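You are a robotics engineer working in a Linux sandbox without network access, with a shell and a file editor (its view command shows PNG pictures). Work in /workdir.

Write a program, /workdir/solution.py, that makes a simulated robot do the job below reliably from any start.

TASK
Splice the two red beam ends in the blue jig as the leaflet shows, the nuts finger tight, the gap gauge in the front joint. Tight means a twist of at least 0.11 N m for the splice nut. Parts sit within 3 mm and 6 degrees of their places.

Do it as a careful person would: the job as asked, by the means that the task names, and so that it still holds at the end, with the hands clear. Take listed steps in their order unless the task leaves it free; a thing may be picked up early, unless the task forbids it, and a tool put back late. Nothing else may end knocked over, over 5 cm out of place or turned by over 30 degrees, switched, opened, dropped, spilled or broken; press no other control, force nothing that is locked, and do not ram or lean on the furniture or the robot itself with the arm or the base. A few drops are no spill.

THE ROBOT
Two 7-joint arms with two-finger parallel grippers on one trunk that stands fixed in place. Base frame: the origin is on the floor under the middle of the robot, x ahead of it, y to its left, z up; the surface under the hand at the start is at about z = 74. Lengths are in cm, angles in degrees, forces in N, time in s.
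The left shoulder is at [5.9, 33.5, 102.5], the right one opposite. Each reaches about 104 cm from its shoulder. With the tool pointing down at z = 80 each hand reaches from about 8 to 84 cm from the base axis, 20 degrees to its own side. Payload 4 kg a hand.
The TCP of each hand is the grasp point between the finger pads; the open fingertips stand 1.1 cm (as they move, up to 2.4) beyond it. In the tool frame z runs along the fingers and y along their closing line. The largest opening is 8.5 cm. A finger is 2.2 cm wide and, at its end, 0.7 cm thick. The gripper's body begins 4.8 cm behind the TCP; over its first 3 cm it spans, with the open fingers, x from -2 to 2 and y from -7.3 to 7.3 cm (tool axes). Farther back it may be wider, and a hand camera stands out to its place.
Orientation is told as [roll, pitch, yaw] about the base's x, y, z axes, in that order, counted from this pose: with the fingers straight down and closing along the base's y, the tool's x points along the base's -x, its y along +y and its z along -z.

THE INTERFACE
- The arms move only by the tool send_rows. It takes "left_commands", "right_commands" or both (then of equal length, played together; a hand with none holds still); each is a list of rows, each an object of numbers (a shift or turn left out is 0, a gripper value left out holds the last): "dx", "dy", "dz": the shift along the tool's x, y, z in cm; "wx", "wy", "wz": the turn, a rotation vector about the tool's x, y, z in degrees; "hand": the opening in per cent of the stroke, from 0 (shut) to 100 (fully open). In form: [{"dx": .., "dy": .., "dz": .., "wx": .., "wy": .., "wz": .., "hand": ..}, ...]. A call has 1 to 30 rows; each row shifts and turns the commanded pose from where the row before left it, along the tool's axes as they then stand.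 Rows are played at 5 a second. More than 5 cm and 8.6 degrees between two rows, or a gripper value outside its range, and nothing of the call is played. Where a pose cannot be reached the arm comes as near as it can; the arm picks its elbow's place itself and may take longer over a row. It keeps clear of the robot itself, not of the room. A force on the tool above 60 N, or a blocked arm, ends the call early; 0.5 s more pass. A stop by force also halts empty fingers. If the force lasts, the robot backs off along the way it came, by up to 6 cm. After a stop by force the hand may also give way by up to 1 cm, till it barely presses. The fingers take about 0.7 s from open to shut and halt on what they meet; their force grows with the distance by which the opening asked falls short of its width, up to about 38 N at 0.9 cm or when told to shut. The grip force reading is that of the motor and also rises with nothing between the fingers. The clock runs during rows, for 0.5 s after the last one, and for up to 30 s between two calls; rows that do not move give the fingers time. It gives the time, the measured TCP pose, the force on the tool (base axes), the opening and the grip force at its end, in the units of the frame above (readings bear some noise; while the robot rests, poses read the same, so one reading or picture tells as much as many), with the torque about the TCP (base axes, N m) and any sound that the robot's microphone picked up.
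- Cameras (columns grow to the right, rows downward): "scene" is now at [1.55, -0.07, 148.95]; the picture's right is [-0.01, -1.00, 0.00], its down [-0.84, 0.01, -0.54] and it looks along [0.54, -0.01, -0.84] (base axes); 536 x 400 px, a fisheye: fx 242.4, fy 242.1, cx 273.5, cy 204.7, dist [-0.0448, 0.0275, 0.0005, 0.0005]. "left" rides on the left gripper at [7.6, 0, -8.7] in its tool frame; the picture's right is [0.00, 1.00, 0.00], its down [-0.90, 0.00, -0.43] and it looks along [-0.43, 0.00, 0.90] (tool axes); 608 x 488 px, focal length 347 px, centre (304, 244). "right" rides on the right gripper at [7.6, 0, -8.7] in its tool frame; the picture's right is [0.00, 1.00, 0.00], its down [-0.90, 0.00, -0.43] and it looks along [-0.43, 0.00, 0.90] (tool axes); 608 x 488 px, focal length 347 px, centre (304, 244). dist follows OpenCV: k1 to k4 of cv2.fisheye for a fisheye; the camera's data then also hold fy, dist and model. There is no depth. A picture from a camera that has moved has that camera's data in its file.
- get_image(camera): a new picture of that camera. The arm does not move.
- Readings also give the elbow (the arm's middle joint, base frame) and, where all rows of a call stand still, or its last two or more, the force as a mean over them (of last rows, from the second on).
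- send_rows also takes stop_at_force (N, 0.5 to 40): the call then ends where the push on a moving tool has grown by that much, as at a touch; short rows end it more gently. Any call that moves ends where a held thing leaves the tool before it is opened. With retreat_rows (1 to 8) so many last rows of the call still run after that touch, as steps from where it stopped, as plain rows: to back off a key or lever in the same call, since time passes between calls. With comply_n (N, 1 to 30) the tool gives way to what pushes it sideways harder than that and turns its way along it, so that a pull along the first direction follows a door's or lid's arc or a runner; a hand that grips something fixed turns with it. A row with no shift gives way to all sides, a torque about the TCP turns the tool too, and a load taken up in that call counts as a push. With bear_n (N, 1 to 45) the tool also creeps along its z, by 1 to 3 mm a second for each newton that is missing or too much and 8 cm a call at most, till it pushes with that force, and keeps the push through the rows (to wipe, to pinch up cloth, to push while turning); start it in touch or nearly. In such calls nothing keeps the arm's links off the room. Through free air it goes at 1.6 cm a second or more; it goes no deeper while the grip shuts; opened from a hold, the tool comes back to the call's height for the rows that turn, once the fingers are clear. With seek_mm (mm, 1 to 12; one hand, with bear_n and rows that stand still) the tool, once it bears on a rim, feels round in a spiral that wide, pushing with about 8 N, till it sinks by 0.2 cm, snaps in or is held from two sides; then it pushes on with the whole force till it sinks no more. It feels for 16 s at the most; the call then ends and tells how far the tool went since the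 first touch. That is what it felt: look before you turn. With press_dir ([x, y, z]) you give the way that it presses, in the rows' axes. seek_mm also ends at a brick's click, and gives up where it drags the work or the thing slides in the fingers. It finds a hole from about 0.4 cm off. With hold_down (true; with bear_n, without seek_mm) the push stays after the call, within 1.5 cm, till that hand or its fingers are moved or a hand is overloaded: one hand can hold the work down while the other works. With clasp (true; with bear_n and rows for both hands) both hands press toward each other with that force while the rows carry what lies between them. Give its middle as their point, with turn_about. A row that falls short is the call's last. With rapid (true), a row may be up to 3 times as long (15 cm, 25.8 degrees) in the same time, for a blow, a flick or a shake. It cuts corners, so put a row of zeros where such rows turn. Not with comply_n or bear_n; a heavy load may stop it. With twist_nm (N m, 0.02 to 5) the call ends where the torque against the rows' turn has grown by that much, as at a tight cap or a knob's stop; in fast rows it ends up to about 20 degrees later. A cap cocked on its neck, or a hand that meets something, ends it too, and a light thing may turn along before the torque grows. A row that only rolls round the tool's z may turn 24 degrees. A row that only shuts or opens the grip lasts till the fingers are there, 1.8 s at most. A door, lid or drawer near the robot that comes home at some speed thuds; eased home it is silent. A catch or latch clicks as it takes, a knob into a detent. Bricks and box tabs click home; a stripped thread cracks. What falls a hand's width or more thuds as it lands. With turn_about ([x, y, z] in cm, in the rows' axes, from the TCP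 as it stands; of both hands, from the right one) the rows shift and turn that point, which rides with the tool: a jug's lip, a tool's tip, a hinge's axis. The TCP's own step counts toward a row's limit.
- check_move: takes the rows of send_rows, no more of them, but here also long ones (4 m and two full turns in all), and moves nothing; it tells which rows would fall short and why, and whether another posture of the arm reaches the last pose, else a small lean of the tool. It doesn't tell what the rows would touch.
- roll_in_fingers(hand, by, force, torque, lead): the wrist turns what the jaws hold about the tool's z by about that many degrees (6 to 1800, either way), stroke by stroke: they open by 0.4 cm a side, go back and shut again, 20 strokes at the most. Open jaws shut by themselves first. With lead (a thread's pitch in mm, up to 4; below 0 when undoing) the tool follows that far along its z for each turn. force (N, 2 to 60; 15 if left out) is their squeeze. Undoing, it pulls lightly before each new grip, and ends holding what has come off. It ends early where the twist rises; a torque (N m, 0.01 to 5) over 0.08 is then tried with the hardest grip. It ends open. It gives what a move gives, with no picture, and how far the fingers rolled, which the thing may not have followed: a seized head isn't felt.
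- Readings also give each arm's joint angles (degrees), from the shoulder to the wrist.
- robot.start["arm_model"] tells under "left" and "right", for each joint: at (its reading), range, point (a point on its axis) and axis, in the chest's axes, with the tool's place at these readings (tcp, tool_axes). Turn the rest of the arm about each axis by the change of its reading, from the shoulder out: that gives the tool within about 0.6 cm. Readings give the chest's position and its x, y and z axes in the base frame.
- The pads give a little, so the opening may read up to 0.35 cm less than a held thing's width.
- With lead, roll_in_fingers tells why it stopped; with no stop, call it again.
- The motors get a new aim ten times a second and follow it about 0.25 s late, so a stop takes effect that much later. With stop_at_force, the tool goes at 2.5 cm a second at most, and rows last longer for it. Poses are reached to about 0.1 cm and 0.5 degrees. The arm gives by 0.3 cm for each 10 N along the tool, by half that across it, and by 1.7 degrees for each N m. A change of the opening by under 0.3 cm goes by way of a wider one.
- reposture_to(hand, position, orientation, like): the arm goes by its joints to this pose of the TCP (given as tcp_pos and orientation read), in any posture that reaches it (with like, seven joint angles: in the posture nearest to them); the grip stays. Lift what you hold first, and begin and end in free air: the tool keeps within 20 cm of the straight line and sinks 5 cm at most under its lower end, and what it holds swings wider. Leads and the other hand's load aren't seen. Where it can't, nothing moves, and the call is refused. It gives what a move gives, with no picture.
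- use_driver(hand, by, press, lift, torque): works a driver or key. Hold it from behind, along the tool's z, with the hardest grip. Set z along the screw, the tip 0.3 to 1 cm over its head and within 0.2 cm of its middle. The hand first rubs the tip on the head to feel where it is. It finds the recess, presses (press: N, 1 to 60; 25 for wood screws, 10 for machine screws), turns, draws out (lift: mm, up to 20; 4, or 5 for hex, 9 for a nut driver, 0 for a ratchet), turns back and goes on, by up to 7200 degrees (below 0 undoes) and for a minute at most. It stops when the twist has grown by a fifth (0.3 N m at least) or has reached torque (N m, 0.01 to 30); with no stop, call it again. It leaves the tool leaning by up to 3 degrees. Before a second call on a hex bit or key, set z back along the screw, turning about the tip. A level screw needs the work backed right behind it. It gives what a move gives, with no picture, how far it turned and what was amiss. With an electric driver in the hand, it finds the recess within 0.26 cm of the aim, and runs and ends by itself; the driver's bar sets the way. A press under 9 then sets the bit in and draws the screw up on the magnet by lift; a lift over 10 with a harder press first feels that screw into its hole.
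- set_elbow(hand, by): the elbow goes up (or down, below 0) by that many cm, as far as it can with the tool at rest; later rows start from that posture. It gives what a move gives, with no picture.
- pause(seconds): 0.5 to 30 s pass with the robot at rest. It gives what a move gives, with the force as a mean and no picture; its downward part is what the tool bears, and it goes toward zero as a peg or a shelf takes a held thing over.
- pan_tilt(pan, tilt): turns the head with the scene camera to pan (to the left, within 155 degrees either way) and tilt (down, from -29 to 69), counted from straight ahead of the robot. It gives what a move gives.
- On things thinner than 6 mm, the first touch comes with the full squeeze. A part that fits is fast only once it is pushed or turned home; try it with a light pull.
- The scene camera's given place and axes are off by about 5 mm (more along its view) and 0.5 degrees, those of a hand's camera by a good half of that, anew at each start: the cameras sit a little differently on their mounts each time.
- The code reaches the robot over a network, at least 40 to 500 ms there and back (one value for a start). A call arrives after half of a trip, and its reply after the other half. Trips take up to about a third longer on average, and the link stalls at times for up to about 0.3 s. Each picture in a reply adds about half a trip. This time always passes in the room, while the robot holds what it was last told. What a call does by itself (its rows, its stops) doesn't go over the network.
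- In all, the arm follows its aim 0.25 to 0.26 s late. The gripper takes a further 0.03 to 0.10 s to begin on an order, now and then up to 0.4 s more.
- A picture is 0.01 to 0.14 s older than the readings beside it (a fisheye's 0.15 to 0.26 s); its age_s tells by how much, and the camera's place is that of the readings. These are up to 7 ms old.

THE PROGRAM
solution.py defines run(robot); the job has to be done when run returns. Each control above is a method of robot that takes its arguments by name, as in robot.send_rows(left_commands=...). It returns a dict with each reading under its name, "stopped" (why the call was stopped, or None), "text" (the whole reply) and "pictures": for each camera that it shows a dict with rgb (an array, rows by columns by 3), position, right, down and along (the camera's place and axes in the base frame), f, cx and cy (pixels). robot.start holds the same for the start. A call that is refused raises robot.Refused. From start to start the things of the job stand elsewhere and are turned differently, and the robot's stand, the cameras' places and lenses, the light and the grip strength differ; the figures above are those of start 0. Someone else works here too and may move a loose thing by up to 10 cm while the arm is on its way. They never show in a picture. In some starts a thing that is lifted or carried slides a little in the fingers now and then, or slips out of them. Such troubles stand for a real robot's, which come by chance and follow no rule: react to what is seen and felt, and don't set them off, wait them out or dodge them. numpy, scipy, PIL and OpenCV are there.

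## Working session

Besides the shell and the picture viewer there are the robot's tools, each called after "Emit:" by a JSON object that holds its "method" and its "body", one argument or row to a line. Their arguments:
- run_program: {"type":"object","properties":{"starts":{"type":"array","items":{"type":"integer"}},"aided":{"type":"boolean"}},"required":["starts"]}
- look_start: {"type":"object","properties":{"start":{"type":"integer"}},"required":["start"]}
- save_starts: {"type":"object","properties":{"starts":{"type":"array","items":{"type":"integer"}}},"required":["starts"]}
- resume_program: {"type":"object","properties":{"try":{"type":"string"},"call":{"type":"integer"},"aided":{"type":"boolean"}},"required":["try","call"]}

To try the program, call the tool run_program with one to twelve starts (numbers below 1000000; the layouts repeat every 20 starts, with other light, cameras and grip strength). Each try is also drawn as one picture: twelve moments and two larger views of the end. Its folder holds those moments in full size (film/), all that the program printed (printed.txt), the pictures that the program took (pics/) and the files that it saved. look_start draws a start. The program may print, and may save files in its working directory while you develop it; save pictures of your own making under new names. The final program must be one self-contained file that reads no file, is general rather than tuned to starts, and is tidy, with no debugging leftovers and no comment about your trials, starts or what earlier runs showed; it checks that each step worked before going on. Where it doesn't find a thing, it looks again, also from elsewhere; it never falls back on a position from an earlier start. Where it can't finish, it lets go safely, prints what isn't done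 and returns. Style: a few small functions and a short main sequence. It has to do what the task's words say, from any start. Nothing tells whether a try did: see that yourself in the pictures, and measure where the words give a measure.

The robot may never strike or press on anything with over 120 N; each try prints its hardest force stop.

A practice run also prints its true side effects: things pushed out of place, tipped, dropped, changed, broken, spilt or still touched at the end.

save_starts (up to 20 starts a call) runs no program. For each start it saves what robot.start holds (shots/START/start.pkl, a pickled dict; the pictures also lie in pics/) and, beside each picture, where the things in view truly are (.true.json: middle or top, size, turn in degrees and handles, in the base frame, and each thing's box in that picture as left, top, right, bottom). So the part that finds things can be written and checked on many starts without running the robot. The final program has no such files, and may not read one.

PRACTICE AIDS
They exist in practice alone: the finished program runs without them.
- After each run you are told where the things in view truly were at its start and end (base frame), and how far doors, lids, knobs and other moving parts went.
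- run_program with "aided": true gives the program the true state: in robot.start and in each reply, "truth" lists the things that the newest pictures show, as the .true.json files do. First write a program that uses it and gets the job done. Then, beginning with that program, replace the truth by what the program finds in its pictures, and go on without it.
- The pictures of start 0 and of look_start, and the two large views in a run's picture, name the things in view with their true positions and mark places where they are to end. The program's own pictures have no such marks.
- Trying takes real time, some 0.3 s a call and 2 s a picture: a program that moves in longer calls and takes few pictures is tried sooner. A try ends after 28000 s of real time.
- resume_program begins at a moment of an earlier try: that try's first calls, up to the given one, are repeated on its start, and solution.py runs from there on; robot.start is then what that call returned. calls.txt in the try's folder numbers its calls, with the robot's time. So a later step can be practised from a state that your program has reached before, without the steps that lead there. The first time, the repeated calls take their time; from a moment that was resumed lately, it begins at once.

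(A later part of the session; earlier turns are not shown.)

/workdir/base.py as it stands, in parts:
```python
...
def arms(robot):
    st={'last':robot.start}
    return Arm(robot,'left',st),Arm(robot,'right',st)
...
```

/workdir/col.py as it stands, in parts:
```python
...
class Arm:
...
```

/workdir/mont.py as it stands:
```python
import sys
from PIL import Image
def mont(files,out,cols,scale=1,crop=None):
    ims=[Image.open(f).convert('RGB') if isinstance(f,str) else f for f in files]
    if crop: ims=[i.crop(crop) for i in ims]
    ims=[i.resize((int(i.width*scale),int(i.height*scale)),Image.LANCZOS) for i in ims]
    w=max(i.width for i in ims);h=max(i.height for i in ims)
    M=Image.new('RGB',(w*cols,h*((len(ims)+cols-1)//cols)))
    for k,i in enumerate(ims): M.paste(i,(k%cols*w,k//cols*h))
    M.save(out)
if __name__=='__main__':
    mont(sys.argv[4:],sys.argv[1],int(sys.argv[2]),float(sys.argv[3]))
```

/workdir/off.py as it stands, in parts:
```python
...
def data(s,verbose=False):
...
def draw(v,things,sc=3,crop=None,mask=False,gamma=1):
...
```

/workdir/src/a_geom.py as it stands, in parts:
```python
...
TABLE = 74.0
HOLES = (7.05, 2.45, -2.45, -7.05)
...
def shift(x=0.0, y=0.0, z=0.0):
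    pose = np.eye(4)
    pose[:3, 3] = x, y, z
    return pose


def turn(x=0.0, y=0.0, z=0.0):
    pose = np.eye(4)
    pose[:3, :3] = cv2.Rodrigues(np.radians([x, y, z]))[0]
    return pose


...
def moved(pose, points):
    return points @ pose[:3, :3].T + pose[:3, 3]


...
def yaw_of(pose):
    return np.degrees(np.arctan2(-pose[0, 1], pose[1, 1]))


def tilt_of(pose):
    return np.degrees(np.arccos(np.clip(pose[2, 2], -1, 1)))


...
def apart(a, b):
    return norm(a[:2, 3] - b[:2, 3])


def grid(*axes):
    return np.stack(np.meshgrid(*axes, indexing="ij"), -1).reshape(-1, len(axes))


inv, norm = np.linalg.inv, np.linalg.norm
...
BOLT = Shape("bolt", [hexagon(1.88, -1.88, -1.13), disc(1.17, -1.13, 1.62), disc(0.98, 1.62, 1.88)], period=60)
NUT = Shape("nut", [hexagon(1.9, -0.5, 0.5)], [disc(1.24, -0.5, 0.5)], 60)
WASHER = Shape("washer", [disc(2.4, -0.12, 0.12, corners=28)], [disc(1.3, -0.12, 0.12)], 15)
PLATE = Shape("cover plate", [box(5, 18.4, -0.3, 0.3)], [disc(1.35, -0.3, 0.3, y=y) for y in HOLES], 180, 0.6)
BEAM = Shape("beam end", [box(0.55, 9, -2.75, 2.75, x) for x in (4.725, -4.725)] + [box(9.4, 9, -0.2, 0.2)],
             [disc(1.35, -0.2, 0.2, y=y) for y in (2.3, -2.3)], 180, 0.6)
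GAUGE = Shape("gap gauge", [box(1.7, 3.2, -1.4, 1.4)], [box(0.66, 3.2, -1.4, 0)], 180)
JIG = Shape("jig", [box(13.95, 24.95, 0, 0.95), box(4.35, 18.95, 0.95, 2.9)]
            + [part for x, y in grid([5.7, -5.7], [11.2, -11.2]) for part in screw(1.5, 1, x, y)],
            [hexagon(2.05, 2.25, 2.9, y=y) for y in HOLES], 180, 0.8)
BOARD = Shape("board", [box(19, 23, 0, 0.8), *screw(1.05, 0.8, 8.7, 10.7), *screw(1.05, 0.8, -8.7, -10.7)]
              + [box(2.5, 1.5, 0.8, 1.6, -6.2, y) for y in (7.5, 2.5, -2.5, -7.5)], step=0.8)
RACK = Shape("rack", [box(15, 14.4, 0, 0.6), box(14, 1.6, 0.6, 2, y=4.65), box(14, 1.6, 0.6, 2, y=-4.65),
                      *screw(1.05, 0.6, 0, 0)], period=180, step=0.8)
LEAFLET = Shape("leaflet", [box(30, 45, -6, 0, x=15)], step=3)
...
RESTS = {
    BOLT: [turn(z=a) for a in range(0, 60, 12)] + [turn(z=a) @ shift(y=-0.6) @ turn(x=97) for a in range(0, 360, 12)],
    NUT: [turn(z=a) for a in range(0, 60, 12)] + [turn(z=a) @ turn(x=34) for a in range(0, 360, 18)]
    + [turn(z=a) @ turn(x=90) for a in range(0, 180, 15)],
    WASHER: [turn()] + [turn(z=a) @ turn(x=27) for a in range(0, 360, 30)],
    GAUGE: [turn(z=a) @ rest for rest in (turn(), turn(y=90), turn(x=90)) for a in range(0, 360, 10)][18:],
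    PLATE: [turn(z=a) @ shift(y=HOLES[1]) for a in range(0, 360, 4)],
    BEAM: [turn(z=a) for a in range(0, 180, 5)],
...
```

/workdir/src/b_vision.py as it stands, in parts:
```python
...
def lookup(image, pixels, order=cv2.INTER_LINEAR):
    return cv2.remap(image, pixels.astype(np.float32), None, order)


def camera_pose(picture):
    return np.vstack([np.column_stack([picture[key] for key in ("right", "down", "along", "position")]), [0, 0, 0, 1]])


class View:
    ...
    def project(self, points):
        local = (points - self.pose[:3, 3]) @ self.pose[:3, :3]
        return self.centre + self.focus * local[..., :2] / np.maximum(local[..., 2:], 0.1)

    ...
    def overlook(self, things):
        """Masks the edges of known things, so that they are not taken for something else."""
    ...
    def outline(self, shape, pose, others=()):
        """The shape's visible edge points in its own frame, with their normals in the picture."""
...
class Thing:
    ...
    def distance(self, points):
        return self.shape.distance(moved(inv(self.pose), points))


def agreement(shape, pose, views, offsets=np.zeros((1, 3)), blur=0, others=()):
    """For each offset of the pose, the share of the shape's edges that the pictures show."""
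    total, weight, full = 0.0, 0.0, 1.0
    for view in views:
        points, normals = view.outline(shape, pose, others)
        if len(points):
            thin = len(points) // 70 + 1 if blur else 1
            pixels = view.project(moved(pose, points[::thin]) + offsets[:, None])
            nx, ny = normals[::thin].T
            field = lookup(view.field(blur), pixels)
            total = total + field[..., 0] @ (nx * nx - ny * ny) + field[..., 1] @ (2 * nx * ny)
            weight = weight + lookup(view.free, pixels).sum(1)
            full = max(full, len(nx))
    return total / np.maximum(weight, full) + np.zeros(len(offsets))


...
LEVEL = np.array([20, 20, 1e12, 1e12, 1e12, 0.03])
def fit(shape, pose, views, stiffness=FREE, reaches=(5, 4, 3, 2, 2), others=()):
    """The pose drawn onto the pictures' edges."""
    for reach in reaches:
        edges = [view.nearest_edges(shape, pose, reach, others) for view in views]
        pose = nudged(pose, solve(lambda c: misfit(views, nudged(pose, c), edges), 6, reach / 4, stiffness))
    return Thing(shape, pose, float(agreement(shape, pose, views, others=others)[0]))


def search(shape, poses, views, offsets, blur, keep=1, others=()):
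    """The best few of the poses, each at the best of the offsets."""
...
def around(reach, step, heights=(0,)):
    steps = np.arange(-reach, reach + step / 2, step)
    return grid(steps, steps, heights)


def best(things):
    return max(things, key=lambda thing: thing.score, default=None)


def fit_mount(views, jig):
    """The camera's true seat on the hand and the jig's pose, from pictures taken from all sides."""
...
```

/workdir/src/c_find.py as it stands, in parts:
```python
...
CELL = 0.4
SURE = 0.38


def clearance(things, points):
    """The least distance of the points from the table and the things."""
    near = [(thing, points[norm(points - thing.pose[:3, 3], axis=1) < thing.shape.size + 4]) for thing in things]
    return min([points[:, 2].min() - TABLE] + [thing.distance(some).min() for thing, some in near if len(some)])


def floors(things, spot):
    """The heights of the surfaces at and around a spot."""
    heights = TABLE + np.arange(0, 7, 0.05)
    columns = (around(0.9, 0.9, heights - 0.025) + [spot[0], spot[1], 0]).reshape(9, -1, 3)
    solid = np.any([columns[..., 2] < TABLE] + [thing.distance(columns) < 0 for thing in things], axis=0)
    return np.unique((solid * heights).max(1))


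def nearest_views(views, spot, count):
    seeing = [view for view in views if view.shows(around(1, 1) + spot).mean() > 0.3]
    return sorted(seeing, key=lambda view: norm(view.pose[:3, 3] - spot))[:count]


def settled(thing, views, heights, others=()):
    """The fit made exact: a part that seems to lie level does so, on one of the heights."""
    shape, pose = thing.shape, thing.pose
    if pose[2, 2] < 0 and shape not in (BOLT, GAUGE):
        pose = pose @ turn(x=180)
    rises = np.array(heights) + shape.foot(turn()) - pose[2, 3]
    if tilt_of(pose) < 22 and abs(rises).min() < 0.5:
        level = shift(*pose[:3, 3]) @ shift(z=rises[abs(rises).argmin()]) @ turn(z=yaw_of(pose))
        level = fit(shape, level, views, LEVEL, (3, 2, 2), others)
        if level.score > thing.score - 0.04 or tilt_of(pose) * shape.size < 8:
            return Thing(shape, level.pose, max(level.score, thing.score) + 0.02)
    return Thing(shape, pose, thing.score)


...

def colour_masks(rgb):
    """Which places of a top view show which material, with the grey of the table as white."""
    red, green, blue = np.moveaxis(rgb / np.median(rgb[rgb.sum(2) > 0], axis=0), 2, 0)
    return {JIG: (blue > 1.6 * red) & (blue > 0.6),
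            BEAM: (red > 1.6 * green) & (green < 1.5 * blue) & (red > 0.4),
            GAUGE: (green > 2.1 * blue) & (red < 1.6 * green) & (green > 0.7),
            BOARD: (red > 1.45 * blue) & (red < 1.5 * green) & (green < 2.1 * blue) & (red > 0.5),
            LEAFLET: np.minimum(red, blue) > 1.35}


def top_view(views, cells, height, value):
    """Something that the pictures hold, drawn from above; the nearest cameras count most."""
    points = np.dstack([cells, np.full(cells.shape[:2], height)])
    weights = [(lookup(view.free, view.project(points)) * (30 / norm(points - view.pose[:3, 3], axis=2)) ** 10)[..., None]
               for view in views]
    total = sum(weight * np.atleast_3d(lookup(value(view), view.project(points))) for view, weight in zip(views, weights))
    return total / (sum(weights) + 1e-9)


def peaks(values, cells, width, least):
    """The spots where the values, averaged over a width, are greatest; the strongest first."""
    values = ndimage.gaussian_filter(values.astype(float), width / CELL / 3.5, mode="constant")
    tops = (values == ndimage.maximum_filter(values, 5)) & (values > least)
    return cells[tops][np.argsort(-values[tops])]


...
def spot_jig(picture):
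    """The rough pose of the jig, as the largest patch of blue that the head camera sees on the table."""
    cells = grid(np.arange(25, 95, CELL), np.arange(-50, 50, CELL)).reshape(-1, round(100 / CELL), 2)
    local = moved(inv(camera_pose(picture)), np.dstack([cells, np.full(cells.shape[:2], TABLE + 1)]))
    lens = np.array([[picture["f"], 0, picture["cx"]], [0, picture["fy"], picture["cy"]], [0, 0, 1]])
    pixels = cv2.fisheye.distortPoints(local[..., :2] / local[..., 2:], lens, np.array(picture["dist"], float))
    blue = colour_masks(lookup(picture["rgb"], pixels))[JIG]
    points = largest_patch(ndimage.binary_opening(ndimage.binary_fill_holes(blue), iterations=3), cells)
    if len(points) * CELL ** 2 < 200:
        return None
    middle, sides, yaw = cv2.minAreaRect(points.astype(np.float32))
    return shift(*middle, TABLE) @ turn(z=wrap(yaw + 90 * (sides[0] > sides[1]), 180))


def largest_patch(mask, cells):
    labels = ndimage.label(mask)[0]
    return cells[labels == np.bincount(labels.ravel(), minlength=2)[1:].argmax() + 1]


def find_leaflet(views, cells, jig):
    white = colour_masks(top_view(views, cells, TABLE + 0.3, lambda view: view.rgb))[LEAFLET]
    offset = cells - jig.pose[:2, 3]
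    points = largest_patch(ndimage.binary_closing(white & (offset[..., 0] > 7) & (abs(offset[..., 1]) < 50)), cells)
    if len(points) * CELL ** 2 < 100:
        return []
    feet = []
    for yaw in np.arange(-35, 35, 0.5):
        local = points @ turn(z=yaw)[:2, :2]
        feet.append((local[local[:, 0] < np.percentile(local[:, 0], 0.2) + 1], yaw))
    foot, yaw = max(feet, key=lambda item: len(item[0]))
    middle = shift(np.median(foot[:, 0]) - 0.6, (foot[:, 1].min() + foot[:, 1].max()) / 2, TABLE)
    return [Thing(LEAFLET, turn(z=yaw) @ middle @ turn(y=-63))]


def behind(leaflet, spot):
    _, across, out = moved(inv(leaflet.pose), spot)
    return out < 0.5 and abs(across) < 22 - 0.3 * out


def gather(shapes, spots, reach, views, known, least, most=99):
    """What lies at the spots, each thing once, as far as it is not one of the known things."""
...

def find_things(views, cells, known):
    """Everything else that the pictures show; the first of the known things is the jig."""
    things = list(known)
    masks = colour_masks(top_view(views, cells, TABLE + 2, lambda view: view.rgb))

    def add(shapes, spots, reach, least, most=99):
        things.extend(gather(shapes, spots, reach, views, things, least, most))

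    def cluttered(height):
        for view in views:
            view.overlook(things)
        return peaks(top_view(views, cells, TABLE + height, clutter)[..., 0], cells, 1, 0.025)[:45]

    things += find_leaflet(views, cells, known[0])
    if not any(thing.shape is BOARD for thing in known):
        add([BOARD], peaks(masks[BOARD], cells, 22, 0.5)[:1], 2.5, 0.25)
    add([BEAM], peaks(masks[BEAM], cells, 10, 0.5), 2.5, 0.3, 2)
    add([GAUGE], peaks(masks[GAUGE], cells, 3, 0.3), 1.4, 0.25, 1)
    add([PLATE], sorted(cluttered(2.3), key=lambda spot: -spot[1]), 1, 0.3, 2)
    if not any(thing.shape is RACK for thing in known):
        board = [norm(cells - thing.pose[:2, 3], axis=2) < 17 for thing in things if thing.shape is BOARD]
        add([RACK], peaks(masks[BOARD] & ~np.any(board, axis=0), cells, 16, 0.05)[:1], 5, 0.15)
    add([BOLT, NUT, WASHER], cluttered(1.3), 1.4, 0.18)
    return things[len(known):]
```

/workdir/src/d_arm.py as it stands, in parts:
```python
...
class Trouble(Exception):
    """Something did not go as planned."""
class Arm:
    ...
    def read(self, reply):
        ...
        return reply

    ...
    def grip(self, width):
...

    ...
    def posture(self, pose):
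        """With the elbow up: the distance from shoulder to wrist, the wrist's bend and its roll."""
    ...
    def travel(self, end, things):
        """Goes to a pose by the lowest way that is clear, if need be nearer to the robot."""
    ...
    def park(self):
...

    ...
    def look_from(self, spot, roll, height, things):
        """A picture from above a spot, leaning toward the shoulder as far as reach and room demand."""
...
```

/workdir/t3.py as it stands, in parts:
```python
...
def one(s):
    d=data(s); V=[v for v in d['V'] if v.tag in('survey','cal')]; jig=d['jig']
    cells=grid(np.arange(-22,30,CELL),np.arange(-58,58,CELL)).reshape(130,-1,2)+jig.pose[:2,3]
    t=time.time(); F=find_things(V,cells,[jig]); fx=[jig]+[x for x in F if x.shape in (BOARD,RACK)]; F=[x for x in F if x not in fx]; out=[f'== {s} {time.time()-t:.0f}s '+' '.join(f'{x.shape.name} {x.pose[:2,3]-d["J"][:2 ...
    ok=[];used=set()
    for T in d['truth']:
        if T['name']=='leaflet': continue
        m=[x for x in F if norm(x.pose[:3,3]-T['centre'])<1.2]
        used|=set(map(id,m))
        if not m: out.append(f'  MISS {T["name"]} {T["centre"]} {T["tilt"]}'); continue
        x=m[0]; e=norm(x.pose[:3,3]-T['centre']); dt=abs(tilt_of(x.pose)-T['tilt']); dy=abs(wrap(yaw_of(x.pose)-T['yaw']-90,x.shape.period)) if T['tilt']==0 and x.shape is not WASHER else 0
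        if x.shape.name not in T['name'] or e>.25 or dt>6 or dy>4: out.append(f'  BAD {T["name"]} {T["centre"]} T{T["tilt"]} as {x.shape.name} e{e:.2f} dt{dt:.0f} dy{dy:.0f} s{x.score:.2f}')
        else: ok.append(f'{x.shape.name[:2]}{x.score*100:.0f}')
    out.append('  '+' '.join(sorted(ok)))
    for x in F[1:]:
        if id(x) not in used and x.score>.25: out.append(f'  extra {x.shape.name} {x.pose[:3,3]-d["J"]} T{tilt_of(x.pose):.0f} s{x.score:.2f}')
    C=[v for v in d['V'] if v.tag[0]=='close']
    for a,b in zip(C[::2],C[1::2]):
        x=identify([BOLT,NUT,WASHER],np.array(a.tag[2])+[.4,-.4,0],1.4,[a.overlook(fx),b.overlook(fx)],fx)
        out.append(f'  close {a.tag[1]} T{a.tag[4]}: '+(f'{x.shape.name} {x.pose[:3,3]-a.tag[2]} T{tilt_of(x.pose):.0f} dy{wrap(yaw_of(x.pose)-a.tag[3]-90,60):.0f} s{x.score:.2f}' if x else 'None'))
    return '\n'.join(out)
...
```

View /workdir/tmp/a.png

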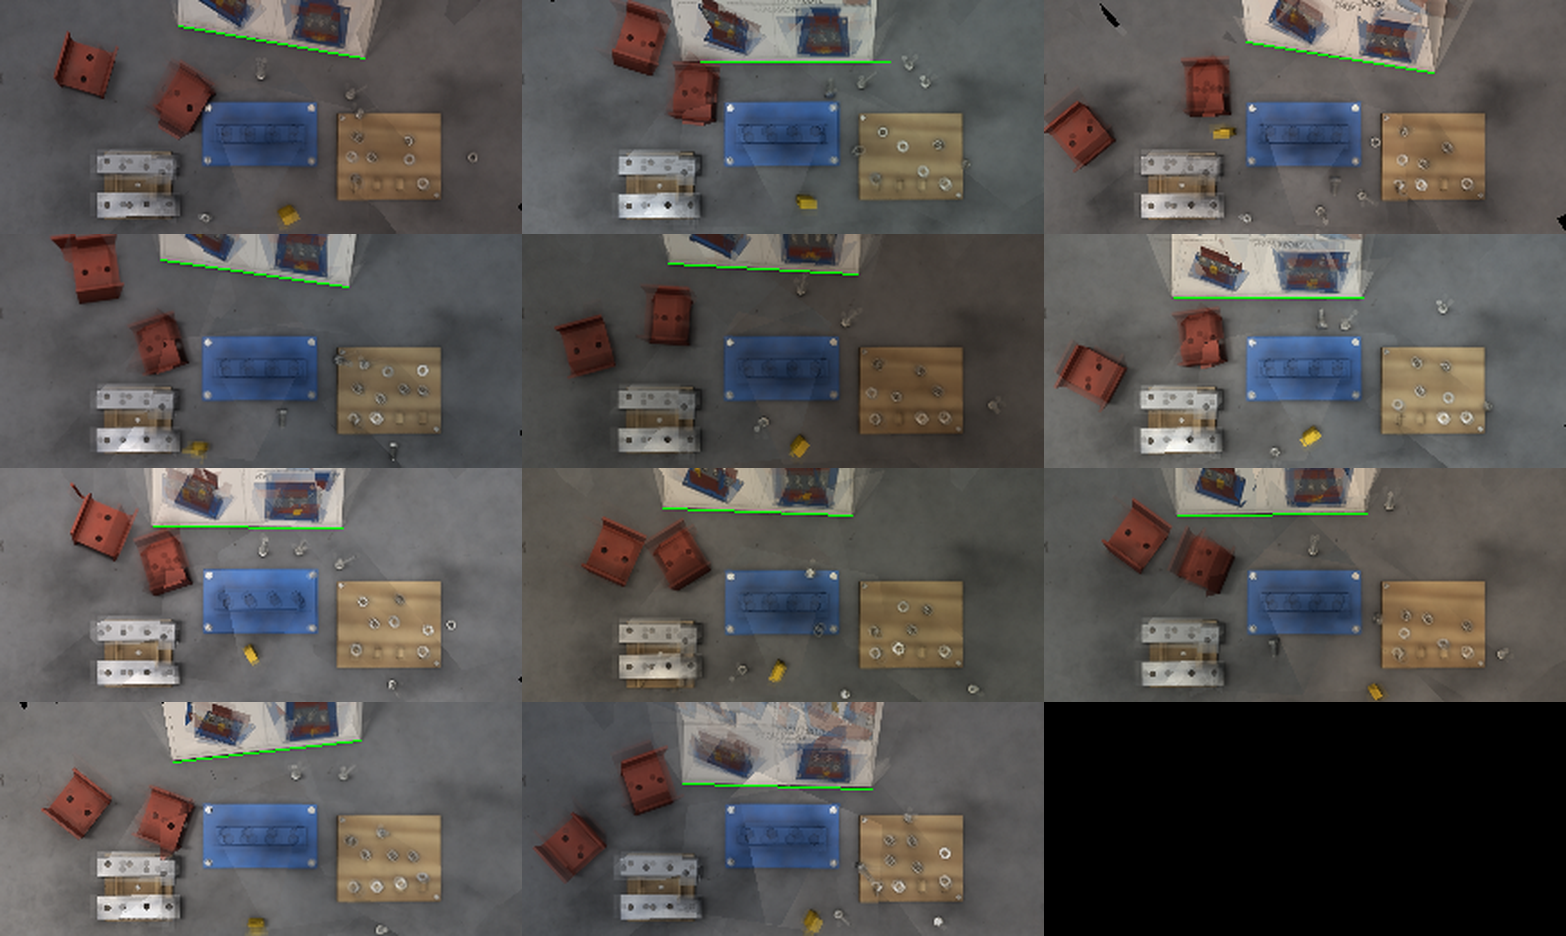

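```bash
cd /workdir && python - <<'E'
p='/workdir/src/c_find.py'; s=open(p).read()
a=s.index('def top_view('); b=s.index('def peaks(')
s=s[:a]+'''def raised(cells, height):
    return np.dstack([cells, np.full(cells.shape[:2], height)])


def area(pose, xs, ys):
    """The middles of small square cells that cover a rectangle around a pose."""
    return np.dstack(np.meshgrid(np.arange(*xs, CELL), np.arange(*ys, CELL), indexing="ij")) + pose[:2, 3]


def mosaic(views, points, value=lambda view: view.rgb):
    """What the pictures hold at the points; the nearest cameras count most."""
    weights = [(lookup(view.free, view.project(points)) * (30 / norm(points - view.pose[:3, 3], axis=2)) ** 10)[..., None]
               for view in views]
    total = sum(weight * np.atleast_3d(lookup(value(view), view.project(points))) for view, weight in zip(views, weights))
    return total / (sum(weights) + 1e-9)


'''+s[b:]
s=s.replace('''    cells = grid(np.arange(25, 95, CELL), np.arange(-50, 50, CELL)).reshape(-1, round(100 / CELL), 2)
    local = moved(inv(camera_pose(picture)), np.dstack([cells, np.full(cells.shape[:2], TABLE + 1)]))''','''    cells = area(shift(), (25, 95), (-50, 50))
    local = moved(inv(camera_pose(picture)), raised(cells, TABLE + 1))''')
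s=s.replace('''    blue = colour_masks(lookup(picture["rgb"], pixels))[JIG]''','''    rgb = lookup(picture["rgb"], pixels)
    blue = colour_masks(rgb / commonest(rgb))[JIG]''')
s=s.replace('''def colour_masks(rgb):
    """Which places of a top view show which material, with the grey of the table as white."""
    red, green, blue = np.moveaxis(rgb / np.median(rgb[rgb.sum(2) > 0], axis=0), 2, 0)''','''def commonest(rgb):
    """The colour of the table: the middle one of the duller and darker colours."""
    colours = rgb[rgb.sum(2) > 30].astype(float)
    vivid = np.ptp(colours, axis=1)
    return np.median(colours[vivid <= np.median(vivid)], axis=0)


def colour_masks(rgb):
    """Which places show which material; the table's grey is 1."""
    red, green, blue = np.moveaxis(rgb, 2, 0)''')
a=s.index('def find_leaflet('); b=s.index('def behind(')
s=s[:a]+'''def materials(views, points):
    rgb = mosaic(views, points)
    return colour_masks(rgb / commonest(rgb))


def find_leaflet(views, jig):
    """The leaflet that leans behind the jig, by the line on which it stands."""
    cells = area(jig, (-20, 32), (-50, 50))
    rgb = mosaic(views, raised(cells, TABLE + 0.3))
    white = colour_masks(rgb / commonest(rgb))[LEAFLET] & (cells[..., 0] > jig[0, 3] + 7)
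    points, feet = largest_patch(ndimage.binary_closing(white), cells), []
    if len(points) * CELL ** 2 < 100:
        return []
    for yaw in np.arange(-35, 35, 0.5):
        local = points @ turn(z=yaw)[:2, :2]
        feet.append((local[local[:, 0] < np.percentile(local[:, 0], 0.2) + 1], yaw))
    foot, yaw = max(feet, key=lambda item: len(item[0]))
    pose = turn(z=yaw) @ shift(*np.median(foot, axis=0) - [0.6, 0], TABLE) @ turn(y=-63)
    sheet = area(shift(), (1, 14), (-35, 35))
    across = largest_patch(colour_masks(mosaic(views, moved(pose, raised(sheet, 0))) / commonest(rgb))[LEAFLET], sheet)[:, 1]
    return [Thing(LEAFLET, pose @ shift(y=(across.min() + across.max()) / 2))]


'''+s[b:]
a=s.index('def find_things(')
s=s[:a]+'''def find_things(views, cells, known):
    """Everything that the pictures show on the cells, besides the known things."""
    things = list(known)
    masks = materials(views, raised(cells, TABLE + 2))

    def add(shapes, spots, reach, least, count=99):
        missing = count - sum(thing.shape in shapes for thing in things)
        if missing > 0:
            things.extend(gather(shapes, spots, reach, views, things, least, missing))

    def cluttered(height):
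        for view in views:
            view.overlook(things)
        return peaks(mosaic(views, raised(cells, TABLE + height), clutter)[..., 0], cells, 1, 0.025)[:60]

    add([BOARD], peaks(masks[BOARD], cells, 22, 0.5)[:1], 2.5, 0.25, 1)
    add([BEAM], peaks(masks[BEAM], cells, 10, 0.5), 2.5, 0.3, 2)
    add([GAUGE], peaks(masks[GAUGE], cells, 3, 0.3), 1.4, 0.25, 1)
    add([PLATE], sorted(cluttered(2.3), key=lambda spot: -spot[1]), 1, 0.45, 2)
    board = [norm(cells - thing.pose[:2, 3], axis=2) < 17 for thing in things if thing.shape is BOARD]
    add([RACK], peaks(masks[BOARD] & ~np.any(board, axis=0), cells, 16, 0.05)[:1], 5, 0.15, 1)
    add(SMALL, cluttered(1.3), 1.4, 0.18)
    return things[len(known):]
'''
s=s.replace('SURE = 0.38\n','SURE = 0.38\nSMALL = (BOLT, NUT, WASHER)\n')
open(p,'w').write(s)
p='/workdir/src/a_geom.py'; s=open(p).read()
s=s.replace('[turn(z=a) @ shift(y=HOLES[1]) for a in range(0, 360, 4)]','[turn(z=a) @ shift(y=y) for y in HOLES for a in range(0, 180, 4)]')
open(p,'w').write(s)
p='/workdir/t3.py'; s=open(p).read()
s=s.replace("F=find_things(V,cells,[jig]);","L=find_leaflet(V,jig.pose); F=L+find_things(V,cells,[jig]+L);").replace("for a,b in zip(C[::2],C[1::2]):","for a,b in zip(C[::2],C[1::2]) if 0 else []:")
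open(p,'w').write(s)
E
export OMP_NUM_THREADS=1 OPENBLAS_NUM_THREADS=1; python t3.py
```

```text
== 1 17s board [ -4.99 -28.63] -0.1 0.54; rack [-11.38  24.97] -0.3 0.21; leaflet [20.64 -2.46] -10.0 1.00;
  be58 be59 bo41 bo45 bo53 bo54 co63 co65 ga62 nu49 nu52 nu56 nu56 wa51 wa67 wa68 wa69
  extra nut [-18.35  33.94   0.88] T90 s0.29
  extra washer [-11.22 -25.99   1.72] T0 s0.28
== 3 16s board [ -4.95 -28.61] -0.0 0.54; rack [-11.46  27.06] -0.1 0.36; leaflet [16.28  0.9 ] -0.0 1.00;
  be56 be58 bo36 bo42 bo44 bo45 co62 co64 ga57 nu43 nu52 nu56 nu62 wa60 wa68 wa68 wa71
  extra nut [-9.02 29.44  1.08] T78 s0.54
  extra washer [-5.68 18.97  0.12] T0 s0.31
  extra nut [ 4.66 14.78  1.1 ] T85 s0.28
== 4 26s board [ -4.96 -28.58] -0.1 0.52; rack [-11.46  27.06] 0.3 0.24; leaflet [17.21 -8.18] -9.5 1.00;
  MISS cover plate [43.0, 17.0, 76.3] 0
  be60 be62 bo31 bo50 bo51 bo53 co64 ga62 nu54 nu55 nu55 nu56 wa65 wa65 wa68 wa69
  extra nut [20.81 11.55  2.96] T81 s0.30
  extra nut [-15.89  18.19   0.85] T80 s0.29
  extra washer [-15.96  29.7    1.23] T17 s0.28
== 8 18s board [ -4.89 -28.55] -0.1 0.54; rack [-11.4   25.07] 0.7 0.20; leaflet [21.25  1.07] -8.5 1.00;
  be51 be54 bo26 bo32 bo46 bo53 co60 co63 ga58 nu55 nu55 nu58 wa62 wa67 wa67 wa70
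  extra nut [ -5.27 -36.09   1.3 ] T0 s0.52
  extra nut [-11.76  20.93   3.03] T82 s0.26
  extra nut [22.75 32.61  0.89] T76 s0.25
== 12 21s board [ -4.9  -28.51] 0.0 0.53; rack [-11.48  27.19] -0.1 0.36; leaflet [22.21  3.61] -3.0 1.00;
  be57 be58 bo42 bo43 bo44 bo45 co62 co62 ga55 nu53 nu53 nu54 nu56 wa63 wa63 wa68 wa69
  extra nut [-4.84 35.4   0.98] T79 s0.29
  extra bolt [-15.86  18.56   0.59] T97 s0.29
  extra washer [ 6.02 19.77  0.7 ] T45 s0.29
  extra washer [-5.67 19.18  0.12] T0 s0.28
  extra bolt [-10.68 -25.87   1.66] T103 s0.26
== 13 18s board [ -4.91 -28.5 ] 0.0 0.54; rack [-11.52  27.11] -0.2 0.38; leaflet [15.9   9.18] -0.0 1.00;
  BAD splice bolt [60.7, 1.1, 74.8] T97 as nut e0.87 dt15 dy0 s0.29
  be53 be61 bo45 bo50 bo50 co62 co63 ga57 nu34 nu52 nu53 nu53 wa67 wa67 wa68 wa69
  extra nut [ 9.07 -3.82  1.01] T86 s0.32
  extra nut [-7.18 18.24  1.17] T81 s0.31
  extra washer [-5.72 18.73  0.12] T0 s0.30
  extra bolt [-10.72 -25.84   1.61] T102 s0.25
== 15 19s board [ -5.31 -28.58] -0.1 0.56; rack [-11.64  26.95] -0.3 0.36; leaflet [16.55  4.74] -0.5 1.00;
  BAD splice washer [54.8, -31.2, 75.7] T15 as washer e0.13 dt15 dy0 s0.71
  BAD splice nut [65.0, -32.7, 75.3] T0 as nut e0.14 dt10 dy0 s0.60
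  be57 be58 bo44 bo45 bo48 bo50 co63 co69 ga51 nu53 nu54 nu57 wa65 wa67 wa69
  extra nut [-8.91 28.59  0.81] T73 s0.53
  extra nut [-7.5  18.04  1.04] T82 s0.36
  extra nut [ 6.12 15.79  1.29] T70 s0.30
  extra washer [-14.19  25.57   2.72] T0 s0.30
  extra washer [-0.23  7.01  3.02] T0 s0.28
  extra nut [-13.93  18.14   1.08] T76 s0.27
== 16 22s board [ -5.   -28.44] -0.0 0.53; rack [-11.57  24.81] 0.0 0.15; leaflet [20.18  5.47] -2.5 1.00;
  be56 be58 bo48 bo50 bo50 bo52 co63 co63 ga55 nu53 nu55 nu56 nu57 wa64 wa66 wa66 wa69
  extra nut [-13.45  22.24   1.54] T89 s0.37
  extra nut [-17.69  22.     1.93] T80 s0.31
  extra nut [-18.53  33.07   1.01] T87 s0.30
  extra nut [-10.6   22.07   1.6 ] T79 s0.29
  extra washer [-12.78  26.29   1.27] T26 s0.25
  extra nut [-10.79  34.02   1.13] T87 s0.25
  extra nut [13.53 19.96  1.16] T68 s0.25
== 17 20s board [ -5.08 -28.42] 0.0 0.53; rack [-11.55  26.95] 0.2 0.34; leaflet [19.59  8.49] 0.5 1.00;
  BAD splice nut [52.1, -22.5, 75.3] T0 as nut e0.17 dt8 dy0 s0.60
  be54 be56 bo27 bo40 bo45 bo49 co63 co63 ga61 nu48 nu52 nu55 wa61 wa64 wa67 wa67
  extra nut [ 7.32 35.7   1.22] T67 s0.32
  extra nut [-5.09 18.46  0.85] T84 s0.32
  extra nut [11.76 32.65  0.99] T64 s0.30
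  extra nut [-4.89 34.84  1.11] T80 s0.28
  extra washer [-14.85  18.8    0.12] T0 s0.27
  extra washer [-8.5  18.74  0.12] T0 s0.26
== 18 22s board [ -5.11 -28.54] 0.0 0.54; rack [-11.47  23.99] -0.4 0.19; leaflet [19.  -1.5] 6.5 1.00;
  be59 be59 bo37 bo41 bo46 bo47 co61 co64 ga63 nu53 nu54 nu56 nu57 wa61 wa63 wa69 wa70
  extra nut [-10.32  22.1    1.19] T78 s0.34
  extra washer [-14.72  18.44   0.12] T0 s0.30
  extra nut [-17.16  36.09   1.28] T87 s0.27
  extra washer [-7.02 18.77  0.12] T0 s0.26
== 19 15s board [ -5.11 -28.5 ] -0.0 0.51; rack [-10.96  24.85] -0.0 0.26; leaflet [11.21  1.05] -1.5 1.00;
  be59 be59 bo49 bo49 bo49 bo52 co64 co69 ga63 nu54 nu55 nu56 wa68 wa69 wa70 wa70
  extra nut [ -5.65 -23.9    1.3 ] T0 s0.55
  extra nut [-10.41  25.91   1.84] T72 s0.39
  extra nut [-9.09 33.08  0.96] T71 s0.34
  extra nut [12.4  21.47  2.95] T88 s0.26
```

```bash
cd /workdir && cat > t5.py <<'E'
from off import *
ims=[]
for s in (3,16):
    d=data(s); rack=Thing(RACK,d['jig'].pose@shift(-11.5,27.05))
    for v in d['V'][:3]: ims.append(draw(v,[rack],2,130))
mont(ims,'tmp/a.png',3)
E
python t5.py
```

```text
(no output)
```

View /workdir/tmp/a.png

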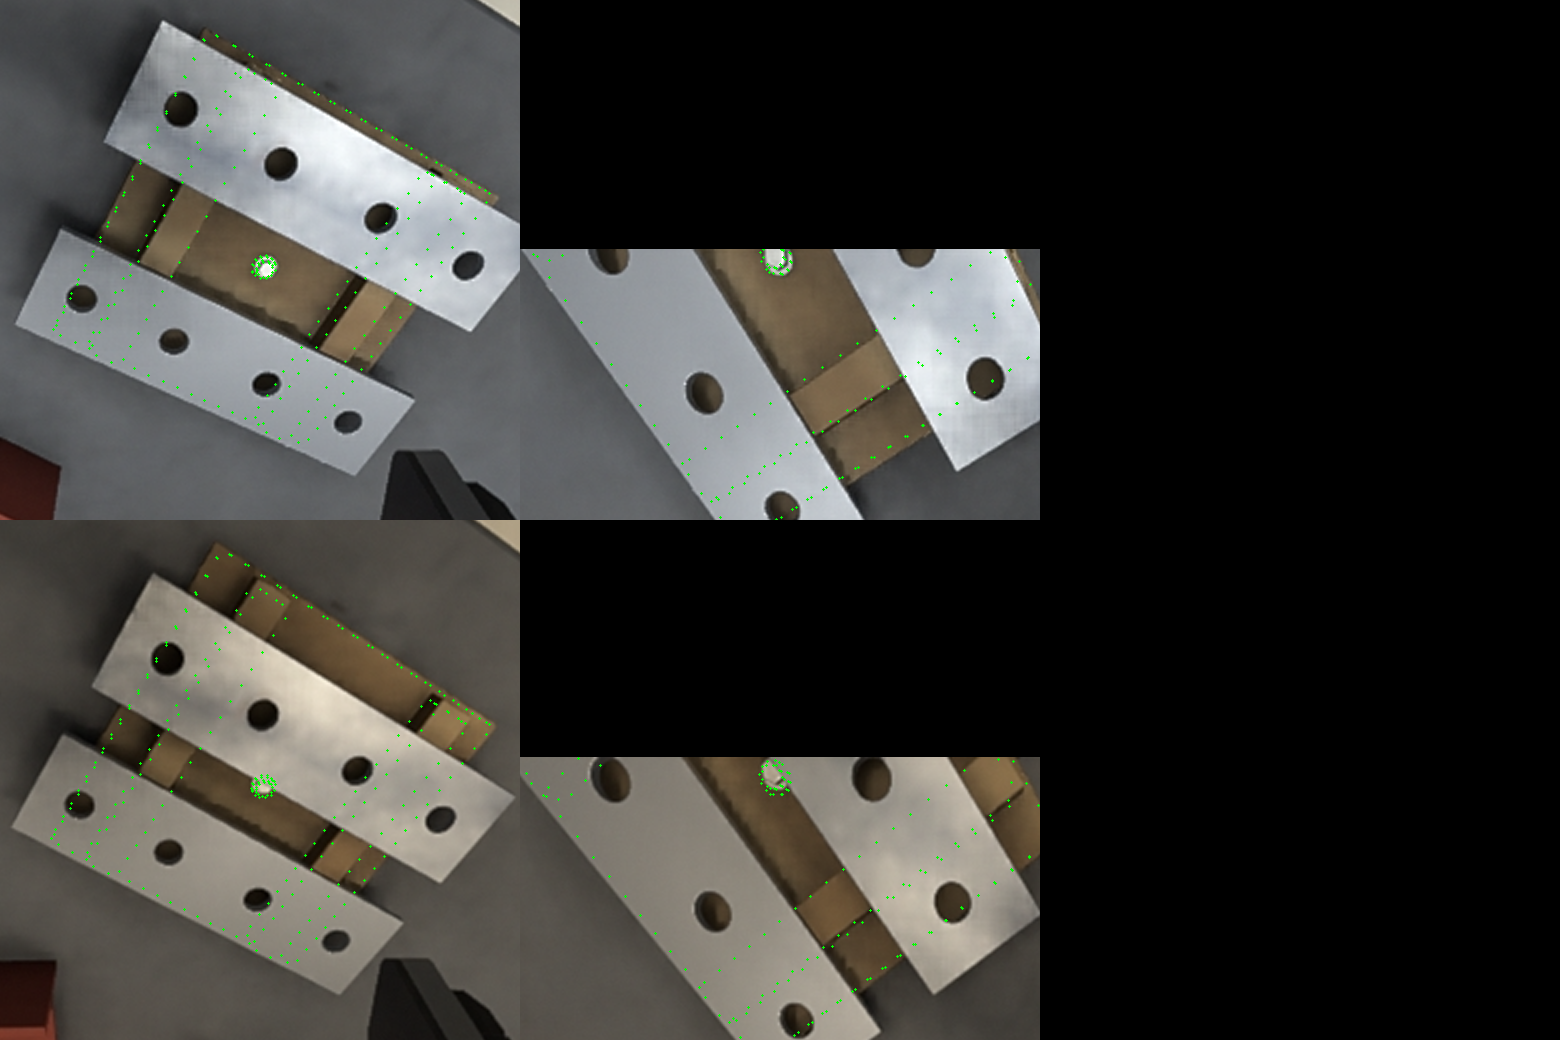

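```bash
cd /workdir && python - <<'E'
p='/workdir/src/b_vision.py'; s=open(p).read()
s=s.replace('''    total, weight, full = 0.0, 0.0, 1.0
    for view in views:
        points, normals = view.outline(shape, pose, others)
        if len(points):
            thin = len(points) // 70 + 1 if blur else 1
''','''    total, weight, thin = 0.0, 0.0, len(shape.points) // 110 + 1 if blur else 1
    for view in views:
        points, normals = view.outline(shape, pose, others)
        if len(points):
''').replace('''            full = max(full, len(nx))
    return total / np.maximum(weight, full) + np.zeros(len(offsets))''','''    return total / np.maximum(weight, 0.25 * len(views) * len(shape.points) / thin + 1) + np.zeros(len(offsets))''')
open(p,'w').write(s)
p='/workdir/src/c_find.py'; s=open(p).read()
a=s.index('    board = [norm(cells'); b=s.index('    add(SMALL')
s=s[:a]+'''    add([RACK], [thing.pose[:2, 3] for thing in things if thing.shape is PLATE], 5.5, 0.2, 1)
'''+s[b:]
open(p,'w').write(s)
E
cat > src/e_bench.py <<'E'


# ---------------------------------------------------------------- what is where

class Bench:
    """The arms and all that is known to be on the table: fixed things stay, loose ones may be moved."""

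    def __init__(self, robot):
        self.robot, self.arms = robot, [Arm(robot, "left"), Arm(robot, "right")]
        self.arm, self.jig, self.fixed, self.loose = None, None, [], []

    def things(self, but=None):
        return self.fixed + [thing for thing in self.loose if thing is not but and thing.score > LIKELY]

    def use(self, arm):
        """Makes room for an arm by sending the other one to rest."""
        if self.arm and self.arm is not arm:
            self.arm.travel(self.arm.rest, self.things())
            self.arm.park()
        self.arm = arm
        return arm

    def nearest_arm(self, spot):
        return min(self.arms, key=lambda arm: norm(arm.shoulder - spot) - 6 * (arm is self.arm))

    def find_jig(self):
        """Finds the jig, and measures on it how each camera sits on its hand."""
        for arm in self.arms:
            arm.park()
        for pan, tilt in ((0, 52), (15, 45), (-15, 60)):
            self.robot.pan_tilt(pan=pan, tilt=tilt)
            self.robot.pause(seconds=0.5)
            rough = spot_jig(self.robot.get_image(camera="scene")["pictures"]["scene"])
            if rough is not None and all(self.calibrate(self.use(arm), rough) for arm in self.arms):
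                return
        raise Trouble("the jig is not to be seen")

    def calibrate(self, arm, rough):
        self.fixed = [Thing(LEAFLET, rough @ shift(10, y) @ turn(y=-63)) for y in (-15, 15)]
        views = []
        for x, y, roll, height in ((0, 0, -130, 22), (-4, -9, -85, 13), (2, -9, -30, 20),
                                   (-2, 0, 30, 12), (2, 9, 90, 20), (-4, 9, 140, 13)):
            views += arm.look_from(rough[:3, 3] + [x, y * arm.sign, 0], roll, height, self.fixed)
        guess = search(JIG, [rough @ turn(z=yaw) for yaw in range(-8, 9, 2)], views, around(5, 0.4), 3)[0]
        arm.mount, jig = fit_mount(views, fit(JIG, guess, views, LEVEL, (8, 6, 5)).pose)
        if jig.score < 0.3:
            return False
        self.jig = jig.pose if arm is self.arms[0] else self.jig
        arm.bias, arm.pose = (self.jig @ inv(jig.pose) @ pose for pose in (arm.bias, arm.pose))
        self.fixed.append(Thing(JIG, self.jig))
        return True

    def survey(self, roll=140, height=19):
        """Looks over the whole table."""
        views = []
        for arm in sorted(self.arms, key=lambda arm: arm is not self.arm):
            self.use(arm).grip(8.5)
            for x, y in ((-12, 6), (-12, 19), (-12, 32), (-12, 45), (7, 45), (7, 32), (7, 19), (7, 6)):
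                views += arm.look_from(self.jig[:3, 3] + [x, y * arm.sign, 0], roll, height, self.things())
        if not self.loose:
            self.fixed = [thing for thing in self.fixed if thing.shape is not LEAFLET] + find_leaflet(views, self.jig)
        self.update(views, area(self.jig, (-22, 28), (-58, 58)))

    def inspect(self, spot):
        """Looks closely at a spot and its surroundings, from three sides."""
        arm = self.use(self.nearest_arm(spot))
        arm.grip(8.5)
        way = np.sign(arm.posture(arm.pose)[2])
        views = [view for roll in (140, 75, 10) for view in arm.look_from(spot, way * roll, 11, self.things())]
        self.update(views, area(shift(*spot), (-11, 11), (-11, 11)))

    def update(self, views, cells):
        """Checks the loose things on the cells against the pictures, and adds what is new there."""
        kept = []
        for thing in self.loose:
            near = nearest_views(views, thing.pose[:3, 3], 3)
            if len(near) < 2 or norm(cells - thing.pose[:2, 3], axis=2).min() > CELL:
                kept.append(thing)
            else:
                again = refit(thing, near, self.things(but=thing))
                kept += [again] * (again.score > max(SURE, 0.8 * thing.score))
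        found = find_things(views, cells, self.fixed + [thing for thing in kept if thing.score > LIKELY])
        self.fixed += [thing for thing in found if thing.shape in (BOARD, RACK)]
        self.loose = kept + [thing for thing in found if thing not in self.fixed]

    def find(self, shape):
        """A loose part of this shape, as seen from close by just now."""
        for roll in (None, 95, -120):
            if roll:
                self.survey(roll, 16)
            seen = []
            for _ in range(5):
                hints = [thing for thing in self.loose if all(apart(thing.pose, pose) > 4 for pose in seen)
                         and (thing.shape is shape or shape in SMALL and thing.score < SURE)]
                if not hints:
                    break
                seen.append(max(hints, key=lambda thing: thing.score + 0.1 * (thing.shape is shape)).pose)
                self.inspect(seen[-1][:3, 3])
                part = best(thing for thing in self.loose if thing.shape is shape and apart(thing.pose, seen[-1]) < 4)
                if part and part.score > LIKELY:
                    return part
        raise Trouble(f"no {shape.name} is to be seen")
E
python - <<'E'
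p='/workdir/src/c_find.py'; s=open(p).read()
a=s.index('def floors('); b=s.index('def nearest_views(')
s=s[:a]+'''def floors(shape, things, spot):
    """The heights on which a shape may lie at and around a spot."""
    if shape.size > 3:
        return TABLE + np.array({PLATE: [0, 1, 2], BEAM: [0, 1]}.get(shape, [0]))
    heights = TABLE + np.arange(0, 7, 0.05)
    columns = (around(0.9, 0.9, heights - 0.025) + [spot[0], spot[1], 0]).reshape(9, -1, 3)
    solid = np.any([columns[..., 2] < TABLE] + [thing.distance(columns) < 0 for thing in things], axis=0)
    return np.unique((solid * heights).max(1))


def screens(things, spot):
    """The large things that may hide a part of what lies at a spot."""
    return [thing for thing in things if thing.shape in (PLATE, BEAM) and norm(thing.pose[:3, 3] - spot) < 13]


'''+s[b:]
a=s.index('def settled('); b=s.index('def commonest(')
s=s[:a]+'''def refit(thing, views, known):
    """The thing fitted to the pictures; one that seems to lie level on what is known does so exactly."""
    shape, others = thing.shape, screens(known, thing.pose[:3, 3])
    free = fit(shape, thing.pose, views, others=others)
    if free.pose[2, 2] < 0 and shape not in (BOLT, GAUGE):
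        free.pose = free.pose @ turn(x=180)
    spot, tilt = free.pose[:3, 3], tilt_of(free.pose)
    rise = min(floors(shape, known, spot) + shape.foot(turn()) - spot[2], key=abs)
    if tilt < 22 and abs(rise) < 0.5:
        level = fit(shape, shift(*spot) @ shift(z=rise) @ turn(z=yaw_of(free.pose)), views, LEVEL, (3, 2, 2), others)
        if level.score > free.score - 0.04 or tilt * shape.size < 8:
            return Thing(shape, level.pose, max(level.score, free.score) + 0.02)
    return free


def identify(shapes, spot, reach, views, known):
    """The one of the shapes that fits the pictures best within reach of a spot, resting on what is known."""
    found = []
    for shape in shapes:
        poses = [shift(spot[0], spot[1], shape.foot(rest)) @ rest for rest in RESTS[shape]]
        step, blur = (0.2, 1.3) if shape.size < 3 else (0.5, 3)
        offsets = around(reach, step, floors(shape, known, spot) - TABLE)
        for pose in search(shape, [shift(z=TABLE) @ pose for pose in poses], views, offsets, blur, 3, screens(known, spot)):
            found.append(refit(Thing(shape, pose), views, known))
    return best(thing for thing in found if thing.shape.size > 3
                or abs(clearance(known, moved(thing.pose, thing.shape.points))) < 0.28)


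'''+s[b:]
s=s.replace('SURE = 0.38\n','SURE, LIKELY = 0.38, 0.3\n')
open(p,'w').write(s)
E
export OMP_NUM_THREADS=1 OPENBLAS_NUM_THREADS=1; sed -i 's/x.score>.25/x.score>.3/' t3.py; python t3.py
```

```text
== 1 20s board [ -4.99 -28.63] -0.1 0.54; rack [-11.38  28.94] 0.0 0.20; leaflet [20.64 -2.46] -10.0 1.00;
  be58 be59 bo41 bo45 bo53 bo54 co63 co65 ga62 nu49 nu52 nu56 nu56 wa51 wa67 wa69 wa69
  extra nut [-4.37 20.39  1.01] T86 s0.38
== 3 18s board [ -4.95 -28.61] -0.0 0.54; rack [-11.45  25.15] 0.2 0.21; leaflet [16.28  0.9 ] -0.0 1.00;
  be56 be58 bo35 bo42 bo44 bo45 co62 co64 ga57 nu43 nu52 nu56 nu62 wa60 wa68 wa68 wa72
  extra nut [13.4  58.47  0.84] T51 s0.39
== 4 30s board [ -4.97 -28.58] -0.1 0.52; leaflet [17.21 -8.18] -9.5 1.00;
  MISS cover plate [43.0, 17.0, 76.3] 0
  be60 be62 bo31 bo50 bo51 bo53 co64 ga62 nu54 nu55 nu55 nu56 wa65 wa65 wa68 wa69
  extra nut [13.43 58.35  1.16] T54 s0.39
== 8 22s board [ -4.89 -28.55] -0.1 0.54; rack [-11.33  24.87] 2.0 0.21; leaflet [21.25  1.07] -8.5 1.00;
  be51 be54 bo26 bo32 bo46 bo53 co60 co63 ga58 nu55 nu55 nu58 wa62 wa67 wa67 wa70
  extra nut [ -5.27 -36.09   1.3 ] T0 s0.52
  extra washer [23.2  19.91  0.89] T43 s0.40
  extra nut [-9.02 33.72  1.1 ] T76 s0.31
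== 12 25s board [ -4.9  -28.51] 0.0 0.53; rack [-11.47  25.27] -0.1 0.22; leaflet [22.21  3.61] -3.0 1.00;
  be57 be58 bo42 bo43 bo44 bo45 co62 co62 ga55 nu53 nu53 nu54 nu56 wa63 wa63 wa68 wa70
  extra nut [13.17 58.6   0.9 ] T52 s0.40
  extra nut [-9.04 33.57  1.17] T78 s0.34
  extra nut [-12.65  19.51   3.57] T86 s0.32
== 13 22s board [ -4.91 -28.5 ] 0.0 0.54; rack [-11.5   27.15] -2.6 0.33; leaflet [15.9   9.18] -0.0 1.00;
  BAD splice bolt [60.7, 1.1, 74.8] T97 as nut e0.74 dt9 dy0 s0.33
  be53 be61 bo45 bo50 bo50 co62 co63 ga57 nu34 nu52 nu53 nu53 wa67 wa67 wa68 wa69
  extra nut [ 9.07 -3.82  1.01] T86 s0.32
== 15 22s board [ -5.31 -28.58] -0.1 0.56; rack [-11.9  24.9] 0.2 0.21; leaflet [16.55  4.74] -0.5 1.00;
  BAD splice washer [54.8, -31.2, 75.7] T15 as washer e0.13 dt15 dy0 s0.71
  BAD splice nut [65.0, -32.7, 75.3] T0 as nut e0.14 dt10 dy0 s0.60
  be57 be58 bo44 bo45 bo48 bo50 co63 co69 ga51 nu53 nu54 nu57 wa65 wa67 wa69
== 16 26s board [ -5.   -28.44] -0.0 0.53; leaflet [20.18  5.47] -2.5 1.00;
  be56 be58 bo48 bo50 bo50 bo52 co63 co63 ga55 nu53 nu55 nu56 nu57 wa64 wa66 wa66 wa69
  extra nut [13.05 58.21  1.16] T52 s0.40
  extra nut [-4.55 20.36  1.03] T84 s0.35
  extra nut [-18.41  31.81   1.15] T78 s0.35
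  extra nut [-10.39  19.95   1.18] T84 s0.30
== 17 24s board [ -5.08 -28.42] 0.0 0.53; rack [-11.57  24.94] 0.1 0.25; leaflet [19.59  8.49] 0.5 1.00;
  MISS splice bolt [45.0, 6.7, 74.8] 97
  BAD splice nut [52.1, -22.5, 75.3] T0 as nut e0.17 dt8 dy0 s0.60
  be54 be56 bo40 bo45 bo48 co63 co63 ga61 nu48 nu52 nu55 wa61 wa64 wa67 wa67
  extra nut [ 7.42 35.65  1.2 ] T67 s0.33
== 18 27s board [ -5.11 -28.54] 0.0 0.54; rack [-11.41  27.  ] -0.1 0.33; leaflet [19.  -1.5] 6.5 1.00;
  be59 be59 bo37 bo41 bo46 bo47 co61 co64 ga63 nu53 nu54 nu56 nu57 wa61 wa63 wa69 wa70
== 19 17s board [ -5.11 -28.5 ] -0.0 0.51; rack [-11.54  24.85] -0.0 0.24; leaflet [11.21  1.05] -1.5 1.00;
  be59 be59 bo49 bo49 bo49 bo52 co64 co69 ga63 nu54 nu55 nu56 wa67 wa69 wa70 wa70
  extra nut [ -5.65 -23.9    1.3 ] T0 s0.55
```

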